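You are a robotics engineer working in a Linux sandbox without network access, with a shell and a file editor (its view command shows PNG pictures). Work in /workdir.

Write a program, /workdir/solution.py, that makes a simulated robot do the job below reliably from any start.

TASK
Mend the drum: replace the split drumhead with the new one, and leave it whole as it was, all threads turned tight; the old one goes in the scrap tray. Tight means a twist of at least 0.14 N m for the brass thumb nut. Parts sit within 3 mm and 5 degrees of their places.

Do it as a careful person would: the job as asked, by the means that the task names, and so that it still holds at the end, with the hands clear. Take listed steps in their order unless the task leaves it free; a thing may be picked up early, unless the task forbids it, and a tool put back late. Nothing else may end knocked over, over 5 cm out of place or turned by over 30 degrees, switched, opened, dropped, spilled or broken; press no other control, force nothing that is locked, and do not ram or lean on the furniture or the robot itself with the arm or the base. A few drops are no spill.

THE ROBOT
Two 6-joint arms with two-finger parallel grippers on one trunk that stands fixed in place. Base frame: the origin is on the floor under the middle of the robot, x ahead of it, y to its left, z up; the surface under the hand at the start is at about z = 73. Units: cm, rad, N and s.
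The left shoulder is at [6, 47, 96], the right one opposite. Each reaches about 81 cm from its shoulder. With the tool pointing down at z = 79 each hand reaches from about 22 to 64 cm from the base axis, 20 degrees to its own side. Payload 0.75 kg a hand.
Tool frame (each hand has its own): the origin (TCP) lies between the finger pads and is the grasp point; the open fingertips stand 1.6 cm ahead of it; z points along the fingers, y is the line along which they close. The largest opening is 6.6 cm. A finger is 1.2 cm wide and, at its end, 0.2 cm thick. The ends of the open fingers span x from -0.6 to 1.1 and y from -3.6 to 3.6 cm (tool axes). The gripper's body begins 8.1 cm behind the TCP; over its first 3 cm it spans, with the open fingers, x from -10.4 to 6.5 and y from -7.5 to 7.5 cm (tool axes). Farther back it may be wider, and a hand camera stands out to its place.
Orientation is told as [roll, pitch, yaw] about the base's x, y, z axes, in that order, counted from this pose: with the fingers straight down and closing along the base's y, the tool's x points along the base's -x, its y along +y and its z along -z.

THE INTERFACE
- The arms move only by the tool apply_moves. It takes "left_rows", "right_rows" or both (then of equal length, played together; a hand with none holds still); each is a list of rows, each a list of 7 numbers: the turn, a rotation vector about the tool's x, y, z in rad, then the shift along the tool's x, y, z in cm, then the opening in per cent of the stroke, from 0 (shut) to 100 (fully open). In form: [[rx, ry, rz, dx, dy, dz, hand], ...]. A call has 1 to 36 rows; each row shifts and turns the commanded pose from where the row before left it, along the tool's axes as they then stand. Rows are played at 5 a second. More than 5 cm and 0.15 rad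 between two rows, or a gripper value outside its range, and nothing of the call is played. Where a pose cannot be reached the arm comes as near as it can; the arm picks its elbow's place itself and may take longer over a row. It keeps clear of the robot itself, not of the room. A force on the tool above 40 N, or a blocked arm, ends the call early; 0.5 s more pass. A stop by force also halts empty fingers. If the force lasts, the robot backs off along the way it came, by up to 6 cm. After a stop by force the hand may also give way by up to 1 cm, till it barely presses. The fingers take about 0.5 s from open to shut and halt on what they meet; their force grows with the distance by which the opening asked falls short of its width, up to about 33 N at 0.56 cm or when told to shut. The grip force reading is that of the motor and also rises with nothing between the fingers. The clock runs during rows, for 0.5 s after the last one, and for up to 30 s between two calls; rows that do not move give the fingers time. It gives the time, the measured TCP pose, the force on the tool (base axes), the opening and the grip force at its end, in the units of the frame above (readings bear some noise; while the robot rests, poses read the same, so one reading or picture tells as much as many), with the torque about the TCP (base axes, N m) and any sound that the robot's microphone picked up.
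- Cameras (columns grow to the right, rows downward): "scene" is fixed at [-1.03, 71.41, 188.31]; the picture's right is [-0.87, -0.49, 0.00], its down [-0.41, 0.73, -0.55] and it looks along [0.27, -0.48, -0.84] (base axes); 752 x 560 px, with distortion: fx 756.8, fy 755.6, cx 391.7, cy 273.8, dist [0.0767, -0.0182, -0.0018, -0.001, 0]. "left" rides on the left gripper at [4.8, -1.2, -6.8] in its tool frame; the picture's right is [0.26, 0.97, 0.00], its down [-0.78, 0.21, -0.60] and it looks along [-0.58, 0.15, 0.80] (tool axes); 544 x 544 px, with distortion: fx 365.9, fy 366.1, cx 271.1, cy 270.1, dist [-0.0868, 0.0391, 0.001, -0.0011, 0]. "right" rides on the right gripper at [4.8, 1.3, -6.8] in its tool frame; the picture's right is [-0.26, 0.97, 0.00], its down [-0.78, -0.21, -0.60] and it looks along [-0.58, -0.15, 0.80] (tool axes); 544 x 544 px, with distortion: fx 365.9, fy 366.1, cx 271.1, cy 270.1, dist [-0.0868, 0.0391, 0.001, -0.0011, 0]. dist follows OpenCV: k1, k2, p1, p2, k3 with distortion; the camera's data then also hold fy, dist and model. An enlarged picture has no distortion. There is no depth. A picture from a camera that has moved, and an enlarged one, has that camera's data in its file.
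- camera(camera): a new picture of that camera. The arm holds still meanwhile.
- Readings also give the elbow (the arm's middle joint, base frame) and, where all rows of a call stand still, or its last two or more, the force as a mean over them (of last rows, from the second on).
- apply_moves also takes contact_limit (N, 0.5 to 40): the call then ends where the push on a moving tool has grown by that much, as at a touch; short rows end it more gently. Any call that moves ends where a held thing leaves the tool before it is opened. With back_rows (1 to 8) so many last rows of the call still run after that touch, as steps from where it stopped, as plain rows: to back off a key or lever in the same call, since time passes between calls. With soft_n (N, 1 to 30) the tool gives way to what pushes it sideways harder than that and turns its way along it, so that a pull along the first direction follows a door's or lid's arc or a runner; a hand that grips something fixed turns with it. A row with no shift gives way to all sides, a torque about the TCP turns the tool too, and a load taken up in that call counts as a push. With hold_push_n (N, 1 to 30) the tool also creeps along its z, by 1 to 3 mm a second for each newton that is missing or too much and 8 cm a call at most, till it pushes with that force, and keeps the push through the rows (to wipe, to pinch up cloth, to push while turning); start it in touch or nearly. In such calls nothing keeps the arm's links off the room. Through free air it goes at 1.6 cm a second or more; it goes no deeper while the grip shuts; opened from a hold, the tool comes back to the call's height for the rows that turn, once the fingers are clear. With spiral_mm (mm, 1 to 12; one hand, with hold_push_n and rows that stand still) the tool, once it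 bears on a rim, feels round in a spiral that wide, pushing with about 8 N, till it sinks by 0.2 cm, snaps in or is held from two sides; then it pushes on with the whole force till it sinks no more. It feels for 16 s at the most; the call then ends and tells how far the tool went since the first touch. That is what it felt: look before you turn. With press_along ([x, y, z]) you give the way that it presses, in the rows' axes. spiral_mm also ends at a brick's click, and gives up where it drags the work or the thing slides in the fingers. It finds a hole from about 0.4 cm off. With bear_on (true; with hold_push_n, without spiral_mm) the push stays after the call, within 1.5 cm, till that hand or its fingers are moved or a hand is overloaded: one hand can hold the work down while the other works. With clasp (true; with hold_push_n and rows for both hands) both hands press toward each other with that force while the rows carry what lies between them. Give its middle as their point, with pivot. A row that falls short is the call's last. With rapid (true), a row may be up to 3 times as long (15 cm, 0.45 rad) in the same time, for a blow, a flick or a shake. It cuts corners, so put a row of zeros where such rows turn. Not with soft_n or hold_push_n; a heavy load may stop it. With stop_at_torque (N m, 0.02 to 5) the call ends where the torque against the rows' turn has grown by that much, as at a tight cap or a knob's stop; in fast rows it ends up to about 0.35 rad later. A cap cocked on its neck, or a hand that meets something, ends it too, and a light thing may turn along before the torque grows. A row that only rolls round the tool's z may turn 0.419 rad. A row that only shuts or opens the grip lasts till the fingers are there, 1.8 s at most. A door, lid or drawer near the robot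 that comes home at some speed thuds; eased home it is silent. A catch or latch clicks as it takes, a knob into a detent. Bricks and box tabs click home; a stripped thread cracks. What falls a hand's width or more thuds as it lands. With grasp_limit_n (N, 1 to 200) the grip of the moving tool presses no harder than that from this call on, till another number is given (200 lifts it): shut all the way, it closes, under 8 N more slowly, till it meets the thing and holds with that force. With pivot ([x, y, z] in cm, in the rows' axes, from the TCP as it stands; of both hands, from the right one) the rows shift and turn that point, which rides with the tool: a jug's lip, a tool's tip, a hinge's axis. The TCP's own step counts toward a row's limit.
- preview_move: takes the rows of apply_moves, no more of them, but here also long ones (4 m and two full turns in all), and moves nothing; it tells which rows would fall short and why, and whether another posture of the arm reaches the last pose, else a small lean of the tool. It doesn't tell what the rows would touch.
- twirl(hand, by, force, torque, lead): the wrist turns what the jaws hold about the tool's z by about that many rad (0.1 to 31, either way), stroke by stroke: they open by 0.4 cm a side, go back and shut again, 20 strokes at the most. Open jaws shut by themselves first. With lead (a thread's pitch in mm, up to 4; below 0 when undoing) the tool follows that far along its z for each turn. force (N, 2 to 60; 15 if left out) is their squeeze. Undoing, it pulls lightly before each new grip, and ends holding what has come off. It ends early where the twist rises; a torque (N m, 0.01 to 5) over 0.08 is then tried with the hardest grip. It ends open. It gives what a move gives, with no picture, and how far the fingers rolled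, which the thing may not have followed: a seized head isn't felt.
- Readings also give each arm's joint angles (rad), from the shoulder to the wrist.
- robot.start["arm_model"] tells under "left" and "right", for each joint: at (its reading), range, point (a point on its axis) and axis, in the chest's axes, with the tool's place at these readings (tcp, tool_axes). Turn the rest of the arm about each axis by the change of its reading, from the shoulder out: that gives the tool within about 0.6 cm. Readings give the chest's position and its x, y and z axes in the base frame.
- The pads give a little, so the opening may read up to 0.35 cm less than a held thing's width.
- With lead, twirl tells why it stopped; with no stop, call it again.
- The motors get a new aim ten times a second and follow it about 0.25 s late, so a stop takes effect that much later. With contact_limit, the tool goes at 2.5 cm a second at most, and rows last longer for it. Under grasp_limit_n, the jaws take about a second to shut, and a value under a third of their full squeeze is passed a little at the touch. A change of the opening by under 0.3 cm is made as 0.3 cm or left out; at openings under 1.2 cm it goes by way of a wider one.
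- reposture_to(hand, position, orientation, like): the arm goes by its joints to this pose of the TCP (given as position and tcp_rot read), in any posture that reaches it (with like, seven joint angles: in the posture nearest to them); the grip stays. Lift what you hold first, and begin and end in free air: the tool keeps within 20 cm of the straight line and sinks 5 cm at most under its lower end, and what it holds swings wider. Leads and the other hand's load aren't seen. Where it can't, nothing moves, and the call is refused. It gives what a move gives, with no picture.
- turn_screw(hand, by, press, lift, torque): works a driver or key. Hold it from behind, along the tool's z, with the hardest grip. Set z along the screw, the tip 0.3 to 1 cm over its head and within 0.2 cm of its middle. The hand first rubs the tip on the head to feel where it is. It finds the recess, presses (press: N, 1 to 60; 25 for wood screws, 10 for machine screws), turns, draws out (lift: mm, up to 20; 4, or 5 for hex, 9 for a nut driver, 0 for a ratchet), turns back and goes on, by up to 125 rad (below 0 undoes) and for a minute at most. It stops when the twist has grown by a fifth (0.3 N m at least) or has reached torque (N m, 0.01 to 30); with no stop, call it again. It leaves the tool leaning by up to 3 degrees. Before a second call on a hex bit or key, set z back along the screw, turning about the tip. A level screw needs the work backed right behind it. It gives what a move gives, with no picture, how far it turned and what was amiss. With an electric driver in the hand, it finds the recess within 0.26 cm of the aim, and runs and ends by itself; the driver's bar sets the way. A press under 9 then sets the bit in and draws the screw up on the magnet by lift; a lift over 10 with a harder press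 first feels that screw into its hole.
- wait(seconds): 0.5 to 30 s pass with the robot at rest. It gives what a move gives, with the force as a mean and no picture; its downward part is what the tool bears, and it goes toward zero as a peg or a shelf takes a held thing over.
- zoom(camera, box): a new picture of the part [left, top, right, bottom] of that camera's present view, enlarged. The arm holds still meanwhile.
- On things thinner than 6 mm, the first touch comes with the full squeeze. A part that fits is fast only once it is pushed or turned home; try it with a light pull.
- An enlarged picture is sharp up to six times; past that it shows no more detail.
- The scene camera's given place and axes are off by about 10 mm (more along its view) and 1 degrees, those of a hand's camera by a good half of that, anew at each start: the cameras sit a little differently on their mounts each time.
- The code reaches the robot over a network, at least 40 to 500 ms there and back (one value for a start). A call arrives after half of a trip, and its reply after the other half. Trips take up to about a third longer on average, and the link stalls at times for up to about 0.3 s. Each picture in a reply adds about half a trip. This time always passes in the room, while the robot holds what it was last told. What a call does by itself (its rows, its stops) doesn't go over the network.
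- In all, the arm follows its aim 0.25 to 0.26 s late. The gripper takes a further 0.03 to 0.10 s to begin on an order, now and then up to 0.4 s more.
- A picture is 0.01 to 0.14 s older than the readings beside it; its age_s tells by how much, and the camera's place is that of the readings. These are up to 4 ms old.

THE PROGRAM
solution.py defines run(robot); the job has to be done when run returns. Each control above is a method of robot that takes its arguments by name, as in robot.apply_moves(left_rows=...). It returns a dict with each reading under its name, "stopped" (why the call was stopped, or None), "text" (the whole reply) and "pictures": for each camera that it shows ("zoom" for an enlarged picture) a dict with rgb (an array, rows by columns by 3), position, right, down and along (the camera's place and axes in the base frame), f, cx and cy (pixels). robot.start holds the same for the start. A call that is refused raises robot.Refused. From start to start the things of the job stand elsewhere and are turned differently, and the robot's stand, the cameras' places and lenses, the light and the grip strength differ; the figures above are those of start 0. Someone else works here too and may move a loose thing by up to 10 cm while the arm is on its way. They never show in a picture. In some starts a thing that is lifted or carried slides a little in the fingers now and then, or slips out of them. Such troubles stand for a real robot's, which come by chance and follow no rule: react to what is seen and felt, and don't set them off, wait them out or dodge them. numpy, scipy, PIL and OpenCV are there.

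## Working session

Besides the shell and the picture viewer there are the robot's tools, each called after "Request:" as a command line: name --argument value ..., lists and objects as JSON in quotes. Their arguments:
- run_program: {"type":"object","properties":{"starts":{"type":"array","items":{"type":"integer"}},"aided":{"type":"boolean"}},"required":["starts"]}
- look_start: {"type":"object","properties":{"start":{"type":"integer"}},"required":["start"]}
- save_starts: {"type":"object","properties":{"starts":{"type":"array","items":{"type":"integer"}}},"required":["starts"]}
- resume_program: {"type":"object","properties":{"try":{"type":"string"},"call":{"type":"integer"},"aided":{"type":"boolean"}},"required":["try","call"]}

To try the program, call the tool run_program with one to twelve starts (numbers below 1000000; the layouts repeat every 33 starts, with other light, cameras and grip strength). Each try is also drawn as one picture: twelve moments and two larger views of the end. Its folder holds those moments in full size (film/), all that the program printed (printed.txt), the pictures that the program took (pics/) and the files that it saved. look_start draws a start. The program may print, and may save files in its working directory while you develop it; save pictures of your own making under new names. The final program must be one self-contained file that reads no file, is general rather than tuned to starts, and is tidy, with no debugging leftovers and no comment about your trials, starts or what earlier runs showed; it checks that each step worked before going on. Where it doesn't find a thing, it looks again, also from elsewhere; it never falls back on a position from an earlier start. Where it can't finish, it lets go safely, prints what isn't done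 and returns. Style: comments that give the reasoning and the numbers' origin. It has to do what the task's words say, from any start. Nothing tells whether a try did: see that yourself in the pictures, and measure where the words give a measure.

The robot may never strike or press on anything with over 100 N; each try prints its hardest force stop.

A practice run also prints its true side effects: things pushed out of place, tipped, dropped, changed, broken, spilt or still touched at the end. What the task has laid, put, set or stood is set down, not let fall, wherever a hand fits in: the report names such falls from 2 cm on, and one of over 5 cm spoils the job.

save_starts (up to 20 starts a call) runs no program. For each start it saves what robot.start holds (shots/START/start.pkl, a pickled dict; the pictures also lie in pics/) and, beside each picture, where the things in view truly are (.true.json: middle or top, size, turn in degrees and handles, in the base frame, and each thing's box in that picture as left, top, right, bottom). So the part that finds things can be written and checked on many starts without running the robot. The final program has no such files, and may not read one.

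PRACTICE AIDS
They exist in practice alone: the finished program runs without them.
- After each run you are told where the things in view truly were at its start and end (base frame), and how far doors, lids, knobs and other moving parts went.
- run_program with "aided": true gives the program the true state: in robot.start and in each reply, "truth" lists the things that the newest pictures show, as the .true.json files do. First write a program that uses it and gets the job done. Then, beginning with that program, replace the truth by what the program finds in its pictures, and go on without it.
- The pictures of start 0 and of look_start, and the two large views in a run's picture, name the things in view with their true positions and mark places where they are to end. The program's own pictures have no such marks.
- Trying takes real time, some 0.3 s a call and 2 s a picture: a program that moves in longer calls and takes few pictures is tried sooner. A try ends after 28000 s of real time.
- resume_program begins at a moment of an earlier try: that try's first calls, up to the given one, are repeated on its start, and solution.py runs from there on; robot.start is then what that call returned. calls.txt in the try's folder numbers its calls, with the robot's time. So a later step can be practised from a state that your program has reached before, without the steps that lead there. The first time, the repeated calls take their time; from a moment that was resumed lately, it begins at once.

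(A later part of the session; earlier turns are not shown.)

```bash
cd /workdir && cat parts/17_find.py parts/18_bench.py parts/20_arm.py parts/30_calib.py
```

```text
# ---------------------------------------------------------------- finding things on the table

CELL = 0.5
GRID_X, GRID_Y = np.arange(14, 84, CELL), np.arange(-90, 90, CELL)
GRID = np.stack(np.meshgrid(GRID_X, GRID_Y, indexing="ij"), -1)


def top_view(shot, image, z, fineness=1):
    """An image of the shot laid on the level plane at height z, and where that is in view."""
    xs, ys = (a[0] + CELL * ((np.arange(len(a) * fineness) + 0.5) / fineness - 0.5) for a in (GRID_X, GRID_Y))
    X = apply(inv(shot.T), np.stack([*np.meshgrid(xs, ys, indexing="ij"), np.full((len(xs), len(ys)), z)], -1))
    uv = shot.project(X)
    return cv2.remap(image, uv.astype(np.float32), None, cv2.INTER_LINEAR), shot.shows(uv) & (X[..., 2] > 3)


def edge_directions(shot, z):
    """Edges in the top view as complex numbers with the angle doubled, so that sides don't count."""
    planes, seen = top_view(shot, shot.planes * np.float32([1, 1.5]), z, 3)
    g = (cv2.Sobel(planes, -1, 0, 1) + 1j * cv2.Sobel(planes, -1, 1, 0)) / 8
    field = (g * g).sum(-1)
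    field *= cv2.erode(seen.astype(np.uint8), np.ones((3, 3))) / (np.abs(field) + 0.03 ** 2)
    return field.reshape(len(GRID_X), 3, len(GRID_Y), 3).mean((1, 3))


def rim_pattern(shape, yaw):
    """The edge directions that the shape's rim makes, with half a centimetre of tolerance."""
    a = np.arange(-32, 33) * CELL
    w = (a[:, None] + 1j * a) * np.exp(-1j * yaw)
    if shape.repeats == 4:
        size, direction = np.maximum(abs(w.real), abs(w.imag)), np.sign(abs(w.real) - abs(w.imag))
    else:
        size, direction = abs(w), w * w / (abs(w) ** 2 + 1e-9)
    return np.exp(-0.5 * ((size - shape.rim) / 0.5) ** 2) * direction * np.exp(2j * yaw)


def candidates(shot, shape, near, allowed, count=3):
    """Level poses at the height of `near`, in the allowed cells, where a rim like the shape's shows."""
    field = edge_directions(shot, near[2, 3] + shape.height)
    yaws = np.arange(0, math.pi / 2, 0.1) if shape.repeats == 4 else [0.0]
    votes = np.stack([sum(cv2.filter2D(part(field), -1, part(rim_pattern(shape, yaw)), borderType=cv2.BORDER_CONSTANT)
                          for part in (np.real, np.imag)) for yaw in yaws])
    votes *= allowed
    for _ in range(count):
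        k, i, j = np.unravel_index(votes.argmax(), votes.shape)
        if votes[k, i, j] < 10:  # a whole rim gives about a hundred
            return
        yield flat(*GRID[i, j], near[2, 3], yaws[k])
        votes *= np.linalg.norm(GRID - GRID[i, j], axis=-1) > 3


def turned_like(T, other, repeats):
    """Of the poses that look the same as T, the one turned most like `other`."""
    turn = bearing((inv(other) @ T)[:3, 0])
    return T @ flat(0, 0, 0, (wrap(turn, 2 * math.pi / repeats) if repeats else 0) - turn)


def match(shots, shape, T, tilt=0.01, rise=0.3, step=0.15, cover=None):
    """Fit a thing that stands within eight steps (cm) of T."""
    turn = (0.6 * step, 0.12 * step) if shape.repeats else None
    twists = lattice((8 * step, step), (8 * step, step), None, None, None, turn)
    found = search_edges(shots, shape, T, twists, cover=cover)
    return fit_edges(shots, shape, found, [2, 2, rise, tilt, tilt, 0.1 if turn else 1e-4], (10, 6, 4), cover=cover)


def match_turned(shot, shape, T, pivot, swing, **looseness):
    """Like `match`, for a thing that may also have turned by `swing` about a point of its own."""
    best = Fit(T)
    for turn in sorted(np.arange(-int(swing / 0.08), int(swing / 0.08) + 1) * 0.08, key=abs):
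        fit = match([shot], shape, T @ flat(*pivot, turn) @ pose(-pivot), **looseness)
        if fit.share > best.share + 0.02:
            best = fit
        if best.share > 0.88:  # a fit that is off by an ear's width stays under 0.75
            break
    return best


def find(shot, shape, near, within, others=(), **looseness):
    """The best fit of the shape within so far of the pose `near`, and clear of the other things."""
    best, allowed = Fit(near), np.linalg.norm(GRID - near[:2, 3], axis=-1) < within
    for thing in others:
        allowed &= thing.gap(GRID) > 0
    for T in candidates(shot, shape, near, allowed):
        yaws = bearing(near[:3, 0]) + np.arange(-3, 3) * math.pi / 18 if shape.repeats == 6 else [0.0]
        for yaw in yaws:
            fit = match([shot], shape, T @ flat(0, 0, 0, yaw), **looseness)
            if fit.count > 60 and fit.share > best.share:
                best = fit
    best.T = turned_like(best.T, near, shape.repeats)
    if shape.repeats == 6 and best.count:  # where nuts are missing, one of the six turns fits better
        fits = [fit_edges([shot], shape, best.T @ flat(0, 0, 0, k * math.pi / 3), [0.1] * 3 + [0.005] * 3, (4,))
                for k in range(6)]
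        best = max(fits, key=lambda fit: fit.share + 0.04 * (fit is fits[0]))
    return best


def bare_table(shots):
    """The grid cells that any shot shows in the table's colour."""
    bare = np.zeros(GRID.shape[:2], bool)
    for shot in shots:
        colour, seen = top_view(shot, cv2.blur(shot.rgb.astype(np.float32), (3, 3)), TABLE)
        r, g, b = np.moveaxis(colour, -1, 0)
        tint = np.dstack([r - b, 2 * g - r - b]) / (r + g + b + 1)[..., None]
        warm = seen & (tint[..., 0] > 0.06) & (r > 40)
        if warm.sum() > 500:
            bare |= warm & (np.abs(tint - np.median(tint[warm], 0)).max(-1) < 0.035)
    return cv2.morphologyEx(bare.astype(np.uint8), cv2.MORPH_OPEN, np.ones((3, 3))) > 0


# ---------------------------------------------------------------- room on the table

PLATFORM_EDGE, PLATFORM_TOP = 19.5, 83.5  # the robot's own stand
CLUTTER_TOP = 100.0                       # whatever is not part of the job is taken to be this tall

# Corners of the gripper's rail, motor housing, camera and wrist (tool frame).
GRIPPER = np.array([[x, y, z] for xs, ys, zs in (((-2.0, 2.3), (-7.5, -4, 4, 7.5), (-7.5, -10)),
                                                 ((-11, -6), (-3, 3), (-8.5, -13.5)),
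                                                 ((4, 8.5), (-3.5, 3.5), (-6, -10)),
                                                 ((-4, 4), (-4, 4), (-15, -20, -24)))
                    for x in xs for y in ys for z in zs])


class Thing:
    """Something that stands on the table: its pose, its footprint and its height."""

    def __init__(self, T, half, top, square=False):
        self.T, self.half, self.top, self.square = T, half, top, square

    @property
    def at(self):
        return self.T[:3, 3]

    def gap(self, P):
        """Level distance from the footprint to each point; below zero inside it."""
        o = (P[..., :2] - self.at[:2]) @ self.T[:2, :2]
        if not self.square:
            return np.linalg.norm(o, axis=-1) - self.half
        o = np.abs(o) - self.half
        return np.linalg.norm(np.maximum(o, 0), axis=-1) + np.minimum(o.max(-1), 0)


class Bench:
    """The table's edges, the things of the job, and the clutter that has to be left alone."""

    def __init__(self, bare, things):
        self.things = things
        for thing in things:
            bare = bare | (thing.gap(GRID) < 3.5)  # with the strip that it hides from the cameras
        _, labels, stats, _ = cv2.connectedComponentsWithStats(
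            cv2.morphologyEx(bare.astype(np.uint8), cv2.MORPH_OPEN, np.ones((9, 9))))
        top = labels == 1 + stats[1:, cv2.CC_STAT_AREA].argmax()
        # Floor of the table's colour makes bulges, so each edge is taken where most of it lies.
        columns = top[:, top.sum(0) > 40]
        self.near = max(GRID_X[int(np.percentile(columns.argmax(0), 75))], PLATFORM_EDGE + 1.5)
        rows = top[(GRID_X > self.near + 3) & (GRID_X < self.near + 35)]
        self.right = GRID_Y[int(np.percentile(rows.argmax(1), 80))]
        self.left = GRID_Y[-1 - int(np.percentile(rows[:, ::-1].argmax(1), 80))]
        clutter = ~bare & (self.from_edge(GRID) > 4)
        clutter = cv2.morphologyEx(clutter.astype(np.uint8), cv2.MORPH_OPEN, np.ones((4, 4)))
        self.clutter = cv2.distanceTransform(1 - clutter, cv2.DIST_L2, 5) * CELL

    def from_edge(self, P):
        return np.minimum(P[..., 0] - self.near, np.minimum(P[..., 1] - self.right, self.left - P[..., 1]))

    def from_clutter(self, P):
        i = np.round((P[..., :2] - GRID[0, 0]) / CELL).astype(int)
        return self.clutter[np.clip(i[..., 0], 0, len(GRID_X) - 1), np.clip(i[..., 1], 0, len(GRID_Y) - 1)]

    def room(self, P, besides=()):
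        """Level distance from each point to the nearest thing or clutter."""
        return np.min([self.from_clutter(P)] + [t.gap(P) for t in self.things if t not in besides], 0)

    def clearance(self, P, besides=()):
        """How far the nearest of the points stays from everything, over it or beside it."""
        z = P[:, 2]
        gaps = [z - TABLE, np.maximum(P[:, 0] - PLATFORM_EDGE, z - PLATFORM_TOP),
                np.maximum(self.from_clutter(P), z - CLUTTER_TOP)]
        gaps += [np.maximum(t.gap(P), z - TABLE - t.top) for t in self.things if t not in besides]
        return float(np.min(gaps))


# ---------------------------------------------------------------- the arms

class Trouble(Exception):
    """A step that did not work and could not be put right."""


class Arm:
    """One arm, moved in true coordinates.

    Friction gives each joint a dead band: it moves only once its command leads it by BAND, and
    gravity shifts that band by SAG. Every move therefore adds the lead that its direction needs,
    and `lead` remembers where the command was left. Both tables come from stepping the joints.
    """

    BAND = np.array([0.0015, 0.012, 0.007, 0.003, 0.0035, 0.0025])
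    SAG = np.array([0.0, 0.014, -0.007, 0.0, 0.006, 0.0])
    SLIP = np.array([0.0012, 0.002, 0.002, 0.003, 0.003, 0.004])  # least step a joint makes
    ELBOW_LEAST = 0.5                                             # the arm is straight at 0.2

    def __init__(self, robot, side, start):
        self.robot, self.side = robot, side
        self.sign = 1 if side == "left" else -1
        self.chain = Chain(start["arm_model"][side], np.array(start["chest position"]))
        self.offset, self.lead, self.opening = np.zeros(6), np.zeros(6), 100.0
        self.load = NOTHING  # points of what the hand holds (tool frame)
        self.nut = ORIGIN    # the foot of the nut that it last closed on (tool frame)
        self.read(start)
        self.stated_mount = inv(self.chain.forward(self.q)[0]) @ Shot(start["pictures"][side]).T
        self.mount = self.stated_mount

    def read(self, reply):
        key = self.side + "_"
        turn = Rotation.from_euler("xyz", reply[key + "tcp_rot"]).as_matrix()
        self.q = np.array(reply[key + "joint angles"])[Chain.JOINTS]
        self.refine(pose(reply[key + "position"], turn @ TOOL_DOWN))
        self.width, self.force = reply[key + "width"], np.array(reply[key + "force"])
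        self.reply = reply

    def refine(self, stated):
        """The stated pose is told more finely than the joint angles, so take them from it."""
        q = self.chain.inverse(stated, self.q)
        if q is not None and np.abs(q - self.q).max() < 0.1:
            self.q = q

    @property
    def T(self):
        return self.chain.forward(self.q + self.offset)[0]

    def call(self, control, **arguments):
        self.read(getattr(self.robot, control)(**arguments))
        if self.reply["stopped"]:
            self.lead = self.SAG.copy()  # a stop sets the command to where the arm is
        return self.reply

    def drifted(self, before, joints=slice(6)):
        """Resting joints creep or get pushed, while their command stays."""
        most = np.maximum(self.BAND, np.abs(self.lead))
        self.lead[joints] = np.clip(self.lead + before - self.q, -most, most)[joints]

    def picture(self):
        shot, before = Shot(self.robot.camera(camera=self.side)["pictures"][self.side]), self.q
        self.refine(shot.T @ inv(self.stated_mount))
        self.drifted(before)
        shot.q, shot.T = self.q, self.T @ self.mount
        return shot

    def look(self):
        return self.masked(self.picture())

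    def masked(self, shot):
        """The shot with the fingers and what they hold marked as covering the view."""
        for hull in (*finger_hulls(self.width), self.load):
            shot.hide(apply(self.T, hull))
        return shot

    def solve(self, T, q=None):
        """Joint readings for the true pose T, or None where that is too near a limit."""
        q = self.chain.inverse(T, (self.q if q is None else q) + self.offset)
        if q is None:
            return None
        q = q - self.offset
        low, high = self.chain.limits.T
        usable = (q > low + 0.05).all() and (q < high - 0.05).all()
        return q if usable and q[2] > self.ELBOW_LEAST and q[4] > 0.15 else None

    def posture(self, T):
        """Joint readings for T with the elbow up and the wrist bent down or aside, or None."""
        toward = self.toward(T[:3, 3] - 20 * T[:3, 2]) * self.chain.axes[0, 2]  # the wrist is 20 cm back
        for forearm in (0.0, 1.3, -1.3):
            for roll in (0.0, 2.0, -2.0):
                q = self.solve(T, np.array([toward, 0.4, 1.4, forearm, 1.3, roll]))
                if q is not None and abs(q[3]) < 2.0:
                    return q
        return None

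    def through(self, poses):
        """The posture for the first of the poses from which the others follow in turn, or None."""
        first = q = self.posture(poses[0])
        for T in poses[1:]:
            before, q = q, None if q is None else self.solve(T, q)
            if q is None or np.abs(q - before).max() > 1.0:
                return None
        return first

    def line(self, poses, step, turn):
        """Joint way points for straight lines through the poses, or None."""
        way, q, A = [], self.q, self.T
        for B in poses:
            x = untwist(inv(A) @ B)
            n = int(max(norm(x[:3]) / step, norm(x[3:]) / turn)) + 1
            for i in range(1, n + 1):
                q = self.solve(blend(A, B, i / n), q)
                if q is None:
                    return None
                way.append(q)
            A = B
        return way

    def rows(self, way):
        """Rows that take the joints through the way points; also the lead they end with."""
        lead, last, rows = np.clip(self.lead, -self.BAND, self.BAND), self.q.copy(), []
        A = self.chain.forward(self.q + self.lead - self.SAG)[0]
        for q in way:
            moving = np.abs(q - last) > self.SLIP / 2
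            lead[moving] = (np.sign(q - last) * self.BAND)[moving]
            last[moving] = q[moving]
            B = self.chain.forward(q + lead - self.SAG)[0]
            x = untwist(inv(A) @ B)
            n = int(max(norm(x[:3]) / 4.9, norm(x[3:]) / 0.148)) + 1  # a row's limits
            for i in range(n):
                y = untwist(inv(blend(A, B, i / n)) @ blend(A, B, (i + 1) / n))
                rows.append([*map(float, y[3:]), *map(float, y[:3]), self.opening])
            A = B
        return rows, lead

    def follow(self, way, touching=False, **options):
        """Play the way points; returns why that was stopped, or None. Where they end in a touch,
        what the joints fall short by is further lead."""
        rows, self.lead = self.rows(way)
        for i in range(0, len(rows), 36):
            reply = self.call("apply_moves", **{self.side + "_rows": rows[i:i + 36]}, **options)
            if reply["stopped"]:
                return reply["stopped"]
        if touching:
            self.lead += way[-1] - self.q
        return None

    def move(self, *poses, step=3.5, turn=0.12, width=None, **options):
        """Go in straight lines through the poses, `step` cm a row (five rows a second)."""
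        way = self.line(poses, step, turn)
        if way is None:
            raise Trouble(f"the {self.side} hand cannot reach {poses[-1][:3, 3].round(1)}")
        if width is not None:
            self.opening = 100 * width / STROKE
        return self.follow(way, **options)

    def swing(self, *stops, width=None, pace=1.0):
        """Go through these joint readings in straight lines of the joints."""
        way = []
        for a, b in zip((self.q,) + stops, stops):
            travel = norm(self.chain.forward(b)[0][:3, 3] - self.chain.forward(a)[0][:3, 3])
            n = int(max(travel / 3.5, np.abs(b - a).max() / 0.12) / pace) + 1
            way += [a + (b - a) * i / n for i in range(1, n + 1)]
        if width is not None:
            self.opening = 100 * width / STROKE
        return self.follow(way)

    def settle(self, T, within=(0.1, 0.1, 0.15), angle=0.02, tries=6, point=ORIGIN):
        """Trim until `point` (tool frame) is where T puts it, within so much along each of the
        tool's axes. Joints move in small jumps, so each trim moves only those joints whose jump
        helps more than its scatter harms."""
        weight = np.kron(np.eye(2), T[:3, :3].T) / np.r_[within, angle, angle, 2 * angle][:, None]
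        for attempt in range(tries + 1):
            now, J = self.chain.forward(self.q + self.offset)
            e = weight @ np.r_[apply(T, point) - apply(now, point), rotvec(T[:3, :3] @ now[:3, :3].T)]
            if np.abs(e).max() < 1 or attempt == tries:
                LOG('   settled', attempt, e)  #dbg
                return np.abs(e).max() < 1
            J[:3] += np.cross(J[3:].T, now[:3, :3] @ point).T
            J = weight @ J
            options = []
            for bits in range(1, 64):
                used = np.array([bits >> i & 1 for i in range(6)], bool)
                d = np.zeros(6)
                d[used] = np.linalg.lstsq(J[:, used], e, rcond=None)[0]
                d = np.sign(d) * np.maximum(np.abs(d), self.SLIP)
                scatter = J * self.SLIP * np.where(d * self.lead < 0, 1.0, 0.5)
                options.append((norm(J @ d - e) ** 2 + (scatter[:, used] ** 2).sum(), bits, d))
            q0, l0 = self.q, self.lead  #dbg
            self.follow([self.q + min(options)[2]])
            TRIM(self.side, l0, min(options)[2], self.q - q0)  #dbg

    def wrist(self, rows, **options):
        """Play rows that leave the arm's other joints alone; if those get pushed, their lead changes."""
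        before = self.q
        stopped = self.call("apply_moves", **{self.side + "_rows": rows}, **options)["stopped"]
        if not stopped:
            self.drifted(before, slice(5))
        return stopped

    def hand(self, width, force=None):
        self.opening = 100 * width / STROKE
        self.wrist([[0.0] * 6 + [self.opening]], **({} if force is None else {"grasp_limit_n": force}))
        return self.width

    def roll(self, angle, pace=0.41, **options):
        """Turn the wrist alone, `pace` rad a row; returns why that was stopped, or None."""
        n = max(math.ceil(abs(angle) / pace), 1)
        return self.wrist([[0.0, 0.0, float(angle) / n, 0.0, 0.0, 0.0, self.opening]] * n, **options)

    @property
    def rolled(self):
        """The wrist's turn from its middle, counted about the tool's z."""
        return -self.sign * self.q[5]

    def upright(self, p, rolled):
        """The pose with the fingers straight down at p and the wrist rolled about that far."""
        return downward(p, self.toward(p) - rolled + self.sign * self.offset[5])

    def plumb(self, p):
        """The pose with the fingers straight down at p, turned as they are now."""
        return downward(p, bearing(-self.T[:3, 0]))

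    def viewing(self, target, distance, lean, yaw=0.0, roll=0.0):
        """The tool pose that shows the target between the open fingertips."""
        R = rot(UP * self.toward(target)) @ rot([0, -lean, 0]) @ rot(UP * yaw) @ rot([roll, 0, 0]) @ TOOL_DOWN
        eye = self.mount[:3, 3]
        return pose(target - R @ (eye + distance * unit(np.array([0.5, 0, TIP]) - eye)), R)

    def toward(self, p):
        return bearing(p[:2] - self.chain.shoulder[:2])

    def distance(self, P):
        return np.linalg.norm(P[..., :2] - self.chain.shoulder[:2], axis=-1)


# ---------------------------------------------------------------- calibration

def root(information):
    values, vectors = np.linalg.eigh(information)
    return (vectors * np.sqrt(np.maximum(values, 0))).T


class Calibration:
    """Joint offsets and camera mounts of both arms, from pictures of the fingers and of the
    whole drum, which stands level on the table while they are taken."""

    # Joint offsets, then mount shift and turn: the errors that the robot's description gives.
    SPREAD = np.array([0.01, 0.01, 0.01, 0.03, 0.03, 0.05, 0.5, 0.5, 0.5, 0.006, 0.006, 0.006])

    def __init__(self, arms, drum):
        self.arms, self.fingers, self.views = arms, [], []
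        self.x = self.guess = np.r_[np.zeros(24), drum[:2, 3], bearing(drum[:3, 0])]

    def unpack(self, x, arm):
        own = x[12 * self.arms.index(arm):][:12]
        return own[:6], twist(own[6:]) @ arm.stated_mount

    @staticmethod
    def drum(x):
        return flat(x[24], x[25], TABLE, x[26])

    def residuals(self, x):
        out = [(x - self.guess) / np.r_[self.SPREAD, self.SPREAD, 10, 10, 0.5]]
        for arm, seen, weight in self.fingers:
            out.append(weight @ untwist(inv(self.unpack(x, arm)[1] @ seen)))
        for arm, q, seen, weight in self.views:
            offset, mount = self.unpack(x, arm)
            out.append(weight @ untwist(inv(arm.chain.forward(q + offset)[0] @ mount @ seen) @ self.drum(x)))
        return np.concatenate(out)

    def solve(self):
        """Update the arms; returns the drum's pose."""
        self.x = least_squares(self.residuals, self.x, loss="soft_l1", f_scale=2.0, x_scale="jac").x
        for arm in self.arms:
            arm.offset, arm.mount = self.unpack(self.x, arm)
        return self.drum(self.x)

    def sound(self):
        """Whether each arm has views enough, and they agree to within their stated errors."""
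        enough = all(sum(v[0] is arm for v in self.views) >= 4 and any(f[0] is arm for f in self.fingers)
                     for arm in self.arms)
        return enough and np.mean(self.residuals(self.x) ** 2) < 1.5

    def add_fingers(self, arm, shot):
        """`shot` shows the arm's own open fingers, unmasked."""
        T = arm.T
        if not any(entry[0] is arm for entry in self.fingers):
            for _ in range(2):
                T = search_edges([shot], open_fingers, T, lattice(*[(1.5, 0.1)] * 3), blur=3)
        fit = fit_edges([shot], open_fingers, T, [1, 1, 1, 0.01, 0.01, 0.01])
        if fit.share > 0.7:
            self.fingers.append((arm, inv(shot.T) @ fit.T, root(fit.information)))
        return fit.share > 0.7

    def add_drum(self, arm, shot, fit):
        # The arm's own model is good to about 0.4 mm and 2 mrad, however sharp the picture.
        slack = np.diag([0.04, 0.04, 0.04, 0.002, 0.002, 0.002]) ** 2
        covariance = np.linalg.inv(fit.information + np.eye(6)) + slack
        self.views.append((arm, shot.q, inv(shot.T) @ fit.T, root(np.linalg.inv(covariance))))
```

```bash
cd /workdir && cat parts/40_workshop.py parts/50_shift.py parts/60_nuts.py
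```

```text
# ---------------------------------------------------------------- seeing and getting about

REACH = 56.0   # level distance from a shoulder at which the fingers can still work straight down
SEEN = 0.72    # share of its edges that a thing in view shows; other things give 0.5 at most
APART = 17.0   # between the two hands' axes; at 11 the robot's own guard steps in
MOVED = 13.0   # how far from its last place a loose thing is looked for


class Workshop:
    """Both arms, what is known of the table, and how far the drum is taken apart."""

    # Bearing toward the robot's middle, distance from the shoulder and lean of each survey view.
    SURVEY = [(1.1, 28, 0.05), (0.8, 40, 0.25), (0.0, 36, 0.25), (0.15, 22, -0.1)]
    # Distance, lean, yaw and roll of the calibration views: they turn each wrist joint both ways.
    CALIBRATION = [(32, 0.1, 0, 0), (27, 0, -0.8, 0), (27, 0, 0.8, 0),
                   (24, 0.5, 0, 0), (26, 0.1, 0, 0.3), (26, 0.1, 0, -0.3)]

    def __init__(self, robot):
        self.arms = [Arm(robot, side, robot.start) for side in ("left", "right")]
        self.nuts = {k: 0.0 for k in range(6)}  # those on their studs, and how high above the ear
        self.hoop_on = self.head_on = True
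        self.bench = None

    @property
    def drum_shape(self):
        return drum_shape(self.nuts, self.hoop_on, self.head_on)

    def other(self, arm):
        return self.arms[1 - self.arms.index(arm)]

    @staticmethod
    def home(arm):
        return arm.posture(downward([24, arm.sign * 42, 108], 0))

    def survey(self):
        """Calibrate both arms on the drum, then map the table with the same pictures."""
        for arm in self.arms:
            arm.swing(self.home(arm))
        for height in (112, 118):
            shots = []
            for arm in self.arms:
                for inward, distance, lean in self.SURVEY:
                    yaw = -arm.sign * inward
                    place = arm.chain.shoulder * [1, 1, 0] + heading(yaw) * distance + UP * height
                    arm.swing(arm.posture(pose(place, rot(UP * yaw) @ rot([0, -lean, 0]) @ TOOL_DOWN)))
                    shots.append((arm, arm.picture()))
            drum = self.best_of(shots, self.drum_shape, TABLE, tilt=0.06, rise=2)
            drum = None if drum is None else self.calibrate(drum, shots)
            if drum is None:
                continue
            self.drum = Thing(drum, EAR_END, EAR_TOP + NUT_H + 0.7)
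            head = self.best_of(shots, HEAD, TABLE - 0.5, others=[self.drum])  # its rest is lower than the shell
            tray = self.best_of(shots, TRAY, TABLE, others=[self.drum])
            if head is not None and tray is not None:
                self.new_head, self.tray = Thing(head, RING_R, SKIN - 0.5), Thing(tray, TRAY_HALF, TRAY_TOP, True)
                self.drum_home = Thing(drum, EAR_END, 0.0)
                self.bench = Bench(bare_table([s for _, s in shots]), [self.drum, self.new_head, self.tray])
                LOG('bench', drum[:2, 3], head[:2, 3], tray[:2, 3], self.bench.near, self.bench.right, self.bench.left)  #dbg
                return
        raise Trouble("the drum, the new head and the tray were not all found")

    def best_of(self, shots, shape, z, **options):
        """The level pose from the nearest of the shots that show the shape well, or None."""
        found = []
        for arm, shot in shots:
            self.place_shot(arm, shot)
            fit = find(shot, shape, flat(45, 0, z), 100, **options)
            if fit.share > 0.8:
                found.append((norm(fit.T[:3, 3] - shot.T[:3, 3]) - 100 * fit.share, len(found), fit.T))
        return levelled(min(found)[2], z) if found else None

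    @staticmethod
    def place_shot(arm, shot):
        """Give a shot taken with open fingers the pose that the newest calibration tells."""
        T = arm.chain.forward(shot.q + arm.offset)[0]
        shot.T, shot.hidden[:] = T @ arm.mount, 0
        for hull in finger_hulls(STROKE):
            shot.hide(apply(T, hull))

    def calibrate(self, drum, shots):
        """Returns the drum's pose, or None. The views are taken anew if they disagree, as they do
        where the drum is moved meanwhile."""
        for _ in range(3):
            calibration = Calibration(self.arms, drum)
            for arm in self.arms:
                for i, (distance, lean, yaw, roll) in enumerate(self.CALIBRATION):
                    postures = (arm.posture(arm.viewing(drum[:3, 3] + UP * 6, distance, lean + more, yaw, roll))
                                for more in (0, 0.15, 0.3, 0.45, 0.6))
                    q = next((q for q in postures if q is not None), None)
                    if q is None:
                        continue
                    arm.swing(q)
                    shot = arm.picture()
                    if i < 3 and calibration.add_fingers(arm, shot):
                        calibration.solve()
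                    self.place_shot(arm, shot)
                    shots.append((arm, shot))
                    fit = find(shot, self.drum_shape, drum, MOVED, tilt=0.06, rise=2)
                    if fit.share > SEEN:
                        fit = fit_edges([shot], self.drum_shape, fit.T, [2, 2, 2, 0.06, 0.06, 0.1], (6, 4))
                        calibration.add_drum(arm, shot, fit)
                        drum = calibration.solve()
                    LOG('cal', arm.side, i, round(fit.share, 2), fit.count, untwist(inv(drum) @ fit.T))  #dbg
                arm.swing(self.home(arm))
            LOG('cal', calibration.x, (calibration.residuals(calibration.x) ** 2).sum())  #dbg
            if calibration.sound():
                return drum
        return None

    def clearance(self, arm, T, besides=()):
        fingers = [[0, side * (arm.opening * STROKE / 200 + 0.3), TIP] for side in (1, -1)]
        return self.bench.clearance(apply(T, np.vstack([GRIPPER, fingers, arm.load])), besides)

    def go(self, arm, q, width=None, pace=1.0, company=False):
        """Swing to q through free air, by a higher way where the direct one passes too close.
        The other arm makes way first, unless its company is wanted."""
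        other = self.other(arm)
        if not company and np.abs(other.q - self.home(other)).max() > 0.2:
            self.go(other, self.home(other), company=True)
        A, B = (arm.chain.forward(x + arm.offset)[0] for x in (arm.q, q))
        margin = min(2.0, self.clearance(arm, A) - 0.2, self.clearance(arm, B) - 0.2)
        for rise, inward in ((0, 0), (3, 0), (6, 0), (3, 8), (6, 8), (10, 0), (10, 12), (16, 12)):
            stops = [self.raised(arm, arm.q, rise), self.raised(arm, q, rise), q] if rise else [q]
            if inward:
                stops.insert(1, self.raised(arm, (arm.q + q) / 2, rise, inward))
            way = [a + (b - a) * t for a, b in zip([arm.q] + stops, stops) for t in np.linspace(0.05, 1, 20)]
            if all(self.clearance(arm, arm.chain.forward(x + arm.offset)[0]) > margin for x in way):
                break
        else:
            stops = [self.raised(arm, arm.q, 10), self.home(arm), self.raised(arm, q, 10), q]
        LOG('go', arm.side, B[:3, 3], 'rise', rise, len(stops), round(margin, 1))  #dbg
        return arm.swing(*stops, width=width, pace=pace)

    @staticmethod
    def raised(arm, q, rise, inward=0.0):
        """The posture that much higher and nearer; drawn in more where it would be out of reach."""
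        T = arm.chain.forward(q + arm.offset)[0]
        for more in (0.0, 0.3, 0.6, 1.0):
            higher = arm.solve(shifted(T, rise * UP - (inward + more * rise) * heading(arm.toward(T[:3, 3]))), q)
            if higher is not None:
                return higher
        return q

    def view(self, arm, target, distance, yaw=0.0, **options):
        """Take the hand to where it sees the target; returns the picture, or None."""
        for lean in (0, 0.15, -0.15, 0.3, -0.3, 0.45, 0.6, 0.75):
            T = arm.viewing(target, distance, lean, yaw)
            q = arm.posture(T) if self.clearance(arm, T) > 3 else None
            if q is not None:
                self.go(arm, q, None if len(arm.load) else STROKE, **options)
                return arm.look()
        return None

    def locate(self, thing, shape, name, arm=None, **looseness):
        """Bring a thing's pose up to date, from farther and farther off until it is seen. Returns
        the pose as fitted, with its tilt and height, and the picture."""
        arm = arm or min(self.arms, key=lambda a: a.distance(thing.at))
        others = [t for t in self.bench.things if t.half > REST_R and t.gap(thing.at) > 0]
        for looker, distance, yaw in ((arm, 27, 0), (arm, 38, 0.5), (self.other(arm), 38, 0), (arm, 42, -0.5)):
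            shot = self.view(looker, thing.at + UP * shape.height, distance, yaw)
            if shot is None:
                continue
            fit = match([shot], shape, thing.T, **looseness)
            if fit.share < SEEN + 0.13:
                fit = max(fit, find(shot, shape, thing.T, MOVED, others, **looseness), key=lambda f: f.share)
            keep(shot, name, (shape, fit.T)); LOG('locate', name, round(fit.share, 2), fit.count, untwist(inv(thing.T) @ fit.T))  #dbg
            if fit.share > SEEN:
                thing.T = levelled(fit.T, thing.at[2])
                return fit.T, shot
        raise Trouble(f"the {name} is not to be seen")

    def close_look(self, shot, thing, shape, pivot=ORIGIN, swing=0.0, step=0.1, tilt=0.005, rise=0.12):
        """Fit a thing in a picture from close by; its pose as this camera tells it, or None."""
        fit = match_turned(shot, shape, thing.T, pivot, swing, tilt=tilt, rise=rise, step=step)
        keep(shot, 'close', (shape, fit.T)); LOG('close', round(fit.share, 2), fit.count, untwist(inv(thing.T) @ fit.T))  #dbg
        if fit.share < SEEN - 0.1 or fit.count < 30:  # reflections take more edges at this range
            return None
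        thing.T = levelled(fit.T, thing.at[2])
        return fit.T

    def watch(self, arm, poses):
        """Take the other hand to where it sees the drum, well apart from this hand at these poses,
        and fit the drum. Whatever it measures near there shares its errors with that fit."""
        eye, target = self.other(arm), self.drum.at + UP * 6
        shaft = np.outer(np.linspace(-24, TIP, 9), UP)
        busy = np.vstack([apply(T, shaft) for T in poses])
        for distance, lean in ((27, 0.1), (27, 0.25), (31, 0.25), (31, 0.4), (36, 0.4), (36, 0.55), (42, 0.55), (42, 0.7)):
            T = eye.viewing(target, distance, lean)
            q = eye.posture(T)
            apart = np.linalg.norm(apply(T, shaft)[:, None] - busy, axis=-1).min()
            if q is not None and apart > APART and self.clearance(eye, T) > 3:
                LOG('watch', distance, lean, apart)  #dbg
                self.go(eye, q, STROKE, company=True)
                return
        raise Trouble("the drum cannot be watched by the free hand")

    def watched(self, arm):
        """The other hand's picture, with this hand marked as covering the view."""
        shot = self.other(arm).look()
        arm.picture()  # its pose at about the same moment
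        for hull in (*finger_hulls(arm.width), GRIPPER):
            shot.hide(apply(arm.T, hull), 8)
        return shot

    def free_spots(self, arm, near, room, edge, handle=0.0, from_drum=0.0):
        """Places on the table with so much room, the nearest to `near` first. The arm reaches a
        point that lies `handle` short of each."""
        bench, distance = self.bench, arm.distance(GRID) - handle
        drum = np.minimum(self.drum.gap(GRID), self.drum_home.gap(GRID))
        free = ((bench.room(GRID) > room) & (drum > max(room, from_drum)) & (bench.from_edge(GRID) > edge)
                & (bench.from_clutter(GRID) > max(room + 2, 11)) & (distance > 26) & (distance < REACH - 3))
        spots = GRID[::2, ::2][free[::2, ::2]]
        order = np.argsort(np.linalg.norm(spots - near[:2], axis=1))
        return np.c_[spots[order], np.full(len(order), TABLE)]


# ---------------------------------------------------------------- holding the hoop's wall

HARD = 200.0  # this grasp limit lifts the limit: about 33 N
ROLL = 2.9    # the wrist rolls 3.05 rad either way


class Dragging(Workshop):
    """The arms stand far apart, so part of the stud circle is beyond both. The drum is then
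    drawn nearer and turned by the hoop's wall, and put back afterwards."""

    def wall_grips(self):
        """Each arm with each tool pose (hoop's frame) that has the wall between the pads, with the
        fingertips a quarter centimetre over the skin. Midway between two ears the wall has a slight
        kink that lets it swivel in the grip, so it is taken an eighth of the way to either side."""
        for arm in self.arms:
            for a in np.add.outer(np.arange(6), (0.375, 0.625)).ravel() * math.pi / 3:
                for side in (1, -1):
                    p = heading(a) * (HOOP_IN + HOOP_OUT) / 2 + UP * (SKIN + 0.25 + TIP)
                    yield arm, downward(p, a + side * math.pi / 2) @ pose([-PAD_MIDDLE, 0, 0])

    @staticmethod
    def followed(arm, poses):
        """For how many of these upright tool poses in a row the arm's reach and wrist roll suffice."""
        rolled = np.unwrap([wrap(arm.toward(T[:3, 3]) - bearing(-T[:3, 0])) for T in poses])
        good = (np.abs(rolled) < ROLL - 0.1) & (arm.distance(np.array(poses)[:, :3, 3]) < REACH + 1.5)
        return int(np.r_[good, False].argmin())

    def grip_wall(self, arm, thing, shape, grip):
        """Close on the wall of the hoop, on the drum or off it; False where it was not there."""
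        q = arm.posture(shifted(thing.T @ grip, UP * 4))
        if q is None:
            return False
        self.go(arm, q, 3.0)
        T = self.close_look(arm.look(), thing, shape)
        if T is None:
            return False
        G = downward(apply(T, grip[:3, 3]), bearing(-(T @ grip)[:3, 0]))
        arm.move(shifted(G, UP * 1.8), G, step=1.0)
        arm.settle(G, (0.3, 0.2, 0.12))
        held = 0.1 < arm.hand(0, HARD) < 0.8
        LOG('wall', arm.side, arm.width, untwist(inv(G) @ arm.T))  #dbg
        if not held:
            self.let_go(arm, 3.0)
        return held

    @staticmethod
    def let_go(arm, width, rise=4.0):
        arm.hand(width)
        arm.load = NOTHING
        arm.move(shifted(arm.T, UP * rise), step=1.5)

    def shift_drum(self, goal):
        for _ in range(9):
            self.locate(self.drum, self.drum_shape, "drum")
            off = untwist(inv(self.drum.T) @ goal)
            LOG('shift', off, brief(self.arms[0].robot, 'shell'))  #dbg
            if norm(off[:3]) < 0.8 and abs(off[5]) < 0.06:
                return
            way = [blend(self.drum.T, goal, t) for t in np.linspace(0, 1, 21)]

            def worth(option):
                poses = [T @ option[1] for T in way]
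                n = self.followed(option[0], poses)
                return n, -option[0].distance(poses[0][:3, 3]) - option[0].distance(poses[max(n - 1, 0)][:3, 3])

            arm, grip = max(self.wall_grips(), key=worth)
            n = worth((arm, grip))[0]
            if n < 2:
                break
            if self.grip_wall(arm, self.drum, self.drum_shape, grip):
                grip = inv(self.drum.T) @ arm.T
                steps = int((n - 1) / 20 * (norm(off[:3]) + 8 * abs(off[5]))) + 1  # about 1 cm each
                arm.move(*[blend(self.drum.T, way[n - 1], (i + 1) / steps) @ grip for i in range(steps)], step=1.5)
                self.drum.T = levelled(arm.T @ inv(grip), TABLE)
                self.let_go(arm, 3.0)
        raise Trouble("the drum could not be brought where it was needed")

    def in_reach(self, hands):
        """The studs, each with an arm, that can be worked on now; `hands` lists the arms for each."""
        options = [(arm.distance(apply(self.drum.T, stud(k))), k, arm) for k in hands for arm in hands[k]]
        return [(k, arm) for distance, k, arm in sorted(options, key=lambda o: o[:2]) if distance < REACH]

    def bring_in_reach(self, hands):
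        """Move the drum to where most of these studs are in reach, by the shortest way there and home."""
        self.locate(self.drum, self.drum_shape, "drum")
        bench, start, home = self.bench, self.drum.at, self.drum_home
        places = GRID[np.linalg.norm(GRID - start[:2], axis=-1) < 14]
        ways = start[:2] + np.linspace(0, 1, 9)[:, None, None] * (places - start[:2])
        # Room for the ears, the shell well on the table, and the fingers clear of the robot's stand.
        for room, need in ((bench.room(ways, [self.drum]), EAR_END + 1.5), (bench.from_edge(ways), SHELL_R + 3),
                           (ways[..., 0] - PLATFORM_EDGE, STUD_CIRCLE + 5.5)):
            places = np.where((room.min(0) > min(need, room[0, 0] - 0.5))[:, None], places, np.nan)
        places = places[np.isfinite(places[:, 0])]
        detour = np.linalg.norm(places - start[:2], axis=1) + np.linalg.norm(places - home.at[:2], axis=1)
        now, best = bearing(self.drum.T[:3, 0]), (-np.inf,)
        for turn in np.arange(-3.0, 3.01, 0.05):
            count = sum(np.any([arm.distance(places + (rot(UP * (now + turn)) @ stud(k))[:2]) < REACH - 1.3
                                for arm in hands[k]], 0) for k in hands)
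            score = 100 * count - detour - 8 * (abs(turn) + abs(wrap(now + turn - bearing(home.T[:3, 0]))))
            best = max(best, (score.max(), *places[score.argmax()], now + turn))
        LOG('bring', best, start, now)  #dbg
        self.shift_drum(flat(best[1], best[2], TABLE, best[3]))


# ---------------------------------------------------------------- the thumb nuts

PITCH = 0.1      # cm a turn, measured
THREAD = 0.6     # a nut is free once it has risen this far
OVER_EAR = 1.45  # fingertips over the ear while they turn a nut: about level with the hoop's rim
RUN_FORCE = 18   # this grip slips on the knurl before the drum starts to turn on the table
NUT_OPEN = 3.1   # clears the nut's head by half a centimetre
NUT_GRIP = pose([0, 0, TIP + OVER_EAR - THREAD], TOOL_DOWN)  # a loose nut's foot in the tool's frame
NUT_CORNERS = np.array([heading(a) * r + UP * z for a in np.arange(12) * math.pi / 6
                        for r, z in ((NECK_R, 0), (NUT_R, NECK_H), (NUT_R, NUT_H))])


def holds_nut(arm):
    return 1.85 < arm.width < 2.3


class Nuts(Dragging):

    def __init__(self, robot):
        super().__init__(robot)
        self.parked = {}  # each stud's nut as it stands on the table, or None where it is lost

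    def see_ear(self, k, shot, step=0.1, swing=0.17):
        """The pose of the ear's top at stud k as this hand's camera tells it, or None."""
        T = self.close_look(shot, self.drum, self.drum_shape, stud(k), swing, step)
        return None if T is None else T @ pose(stud(k) + UP * EAR_TOP)

    def over_stud(self, arm, k, rolled):
        """Take the hand over stud k, check the drum with the camera facing it, and roll the wrist.
        Returns the ear's pose, or None where the stud is out of reach."""
        for _ in range(3):
            p = apply(self.drum.T, stud(k) + UP * (EAR_TOP + 5 + TIP))
            if arm.distance(p) > REACH + 1:
                return None
            facing = np.clip(wrap(arm.toward(p) - bearing(self.drum.at - p)), -ROLL, ROLL)
            self.go(arm, arm.posture(arm.upright(p, facing)), NUT_OPEN)
            ear = self.see_ear(k, arm.look())
            if ear is not None:
                arm.roll(rolled - arm.rolled)
                return ear
            self.locate(self.drum, self.drum_shape, "drum", arm)
        raise Trouble("a stud is not to be seen from close by")

    def turning_pose(self, arm, k, ear):
        """The pads taper, and at their tips they reach only 1 mm to the far side of the roll axis.
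        So the lower the nut, the more it is taken toward the pads' middle; the drum then just
        rides along in a small circle."""
        aside = max(0.0, 0.22 - 0.36 * self.nuts[k])
        return arm.plumb(ear[:3, 3] + UP * (OVER_EAR + TIP)) @ pose([-aside, 0, 0])

    def straddle(self, arm, k, rolled):
        """Bring the open fingers down about the nut on stud k; False where it is out of reach."""
        ear = self.over_stud(arm, k, rolled)
        if ear is None:
            return False
        G = self.turning_pose(arm, k, ear)
        arm.move(shifted(G, UP * 1.8), step=1.5)
        arm.settle(shifted(G, UP * 1.8), (0.25, 0.25, 0.5), tries=3)
        arm.move(G, step=0.6)
        return True

    def gauge_nut(self, arm, k):
        """From beside the nut, measure how high it stands on its stud. Returns the ear's pose, or
        None where the drum or the nut is not as expected."""
        shot = arm.look()
        ear = self.see_ear(k, shot, 0.06, 0.33)
        if ear is None:
            return None
        nut = search_edges([shot], NUT, ear @ pose(UP * self.nuts[k]), lattice(None, None, (0.5, 0.02)))
        fit = fit_edges([shot], NUT, nut, [0.01, 0.01, 0.3, 0.002, 0.002, 1e-4], (6, 4))
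        LOG('   nut', k, round(fit.share, 2), fit.count, 'lift', round((inv(ear) @ fit.T)[2, 3], 3), 'in tool', (inv(arm.T) @ fit.T)[:3, 3], near_truth(arm.robot, 'nut', fit.T), brief(arm.robot, 'shell')[9:])  #dbg
        if fit.share < 0.55:
            return None
        self.nuts[k] = (inv(ear) @ fit.T)[2, 3]
        return ear

    def pinch_nut(self, arm, k, ear, force):
        """With the open fingers about the nut: centre them on it and shut them."""
        arm.settle(self.turning_pose(arm, k, ear), (0.12, 0.25, 0.17))
        return self.close_on_nut(arm, ear[:3, 3] + UP * self.nuts[k], force)

    @staticmethod
    def wind_back(arm, rolled):
        arm.hand(NUT_OPEN)
        arm.roll(rolled - arm.rolled)

    @staticmethod
    def close_on_nut(arm, foot, force):
        """Shut the fingers on the nut whose foot is at that place; they centre it between them."""
        arm.nut = apply(inv(arm.T), foot) * [1, 0, 1]
        arm.hand(0, force)
        return holds_nut(arm)

    @staticmethod
    def held_nut(arm, shot):
        """Whether the hand still holds its nut, and where. The shot must not have the fingers masked."""
        if not holds_nut(arm):
            arm.load = NOTHING
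            return False
        nut = arm.T @ pose(arm.nut, TOOL_DOWN)
        found = search_edges([shot], NUT, nut, lattice((0.5, 0.04), (0.12, 0.04), (0.6, 0.04)))
        fit = fit_edges([shot], NUT, found, [0.5, 0.5, 0.5, 0.002, 0.002, 1e-4], (6, 4, 4))
        keep(shot, 'held', (NUT, fit.T)); LOG('held', round(fit.share, 2), fit.count, arm.nut, '->', apply(inv(arm.T), fit.T[:3, 3]))  #dbg
        if fit.share > 0.7:
            arm.nut = apply(inv(arm.T), fit.T[:3, 3])
        arm.load = apply(pose(arm.nut, TOOL_DOWN), NUT_CORNERS)
        return True

    def loosen(self, arm, k):
        """Break the gripped nut loose. Its twist is about what the drum's friction on the table
        holds, so the turn is quick, which adds the drum's inertia."""
        for _ in range(4):
            before = self.drum.T
            arm.roll(-0.4)
            if self.see_ear(k, arm.look(), swing=0.49) is None:
                return False
            followed = bearing((inv(before) @ self.drum.T)[:3, 0])
            LOG('   break', round(followed, 3), arm.reply[arm.side + '_moment'], brief(arm.robot, 'shell'))  #dbg
            if followed < 0.2:
                return holds_nut(arm)
            arm.roll(followed, pace=0.05)
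            self.drum.T = before
        return False

    def unscrew(self, arm, k):
        """With the open fingers about the nut: turn it off its stud and lift it."""
        for _ in range(12):
            ear = self.gauge_nut(arm, k)
            tight = self.nuts[k] < PITCH / 2
            if ear is None or not self.pinch_nut(arm, k, ear, HARD if tight else RUN_FORCE):
                return False
            if tight and not self.loosen(arm, k):
                return False
            if arm.roll(-ROLL - arm.rolled) or not holds_nut(arm):
                return False
            self.nuts[k] += PITCH * ROLL / math.pi
            if self.nuts[k] > THREAD + 0.02:
                low = arm.T
                arm.move(shifted(low, UP * 2.5), step=0.5)
                del self.nuts[k]
                shot = arm.picture()
                self.held_nut(arm, shot)
                if self.see_ear(k, arm.masked(shot)) is not None:  # the drum has stayed on the table
                    return True
                self.nuts[k], arm.load = THREAD, NOTHING
                arm.move(low, step=0.5)
            self.wind_back(arm, ROLL)
        return False

    def stand_nut(self, arm, near):
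        """Stand the held nut on a free spot of the table."""
        for spot in self.free_spots(arm, near, 4.2, 4.5, from_drum=7.5):
            for rolled in sorted(np.linspace(-2.4, 2.4, 7), key=lambda r: abs(r - arm.rolled)):
                G = arm.upright(spot + UP * NUT_GRIP[2, 3], rolled)
                if self.bench.clearance(apply(G, GRIPPER)) > 1.5:
                    self.go(arm, arm.posture(shifted(G, UP * 3)))
                    if not self.held_nut(arm, arm.picture()):
                        return None
                    grip = pose(arm.nut, TOOL_DOWN)
                    G = flat(*spot, bearing((arm.T @ grip)[:3, 0])) @ inv(grip)
                    arm.move(shifted(G, UP * 0.6), step=1.0)
                    arm.move(shifted(G, -UP * 0.15), step=0.25)
                    arm.settle(shifted(G, -UP * 0.1), (0.6, 0.6, 0.15), 0.05, tries=2)
                    nut = Thing(levelled(arm.T @ grip, TABLE), NUT_R, NUT_H)
                    LOG('stand', spot, (arm.T @ grip)[:3, 3])  #dbg
                    self.let_go(arm, NUT_OPEN)
                    self.close_look(arm.look(), nut, NUT)
                    LOG('stood', nut.at, near_truth(arm.robot, 'nut', nut.T))  #dbg
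                    self.bench.things.append(nut)
                    return nut
        raise Trouble("there is no room on the table for a nut")

    def take_nuts_off(self):
        for _ in range(16):
            hands = {k: self.arms for k in self.nuts}
            if not self.in_reach(hands):
                self.bring_in_reach(hands)
                continue
            k, arm = self.in_reach(hands)[0]
            LOG('#### nut', k, arm.side, arm.robot.t)  #dbg
            if not self.straddle(arm, k, ROLL):
                continue
            if self.unscrew(arm, k):
                self.parked[k] = self.stand_nut(arm, arm.T[:3, 3])
                checkpoint(self, f'nut {k} off')  #dbg
            else:
                LOG('!! unscrew failed', arm.width)  #dbg
                self.let_go(arm, NUT_OPEN)
            if not self.nuts:
                return
        raise Trouble("a nut does not come off")
```

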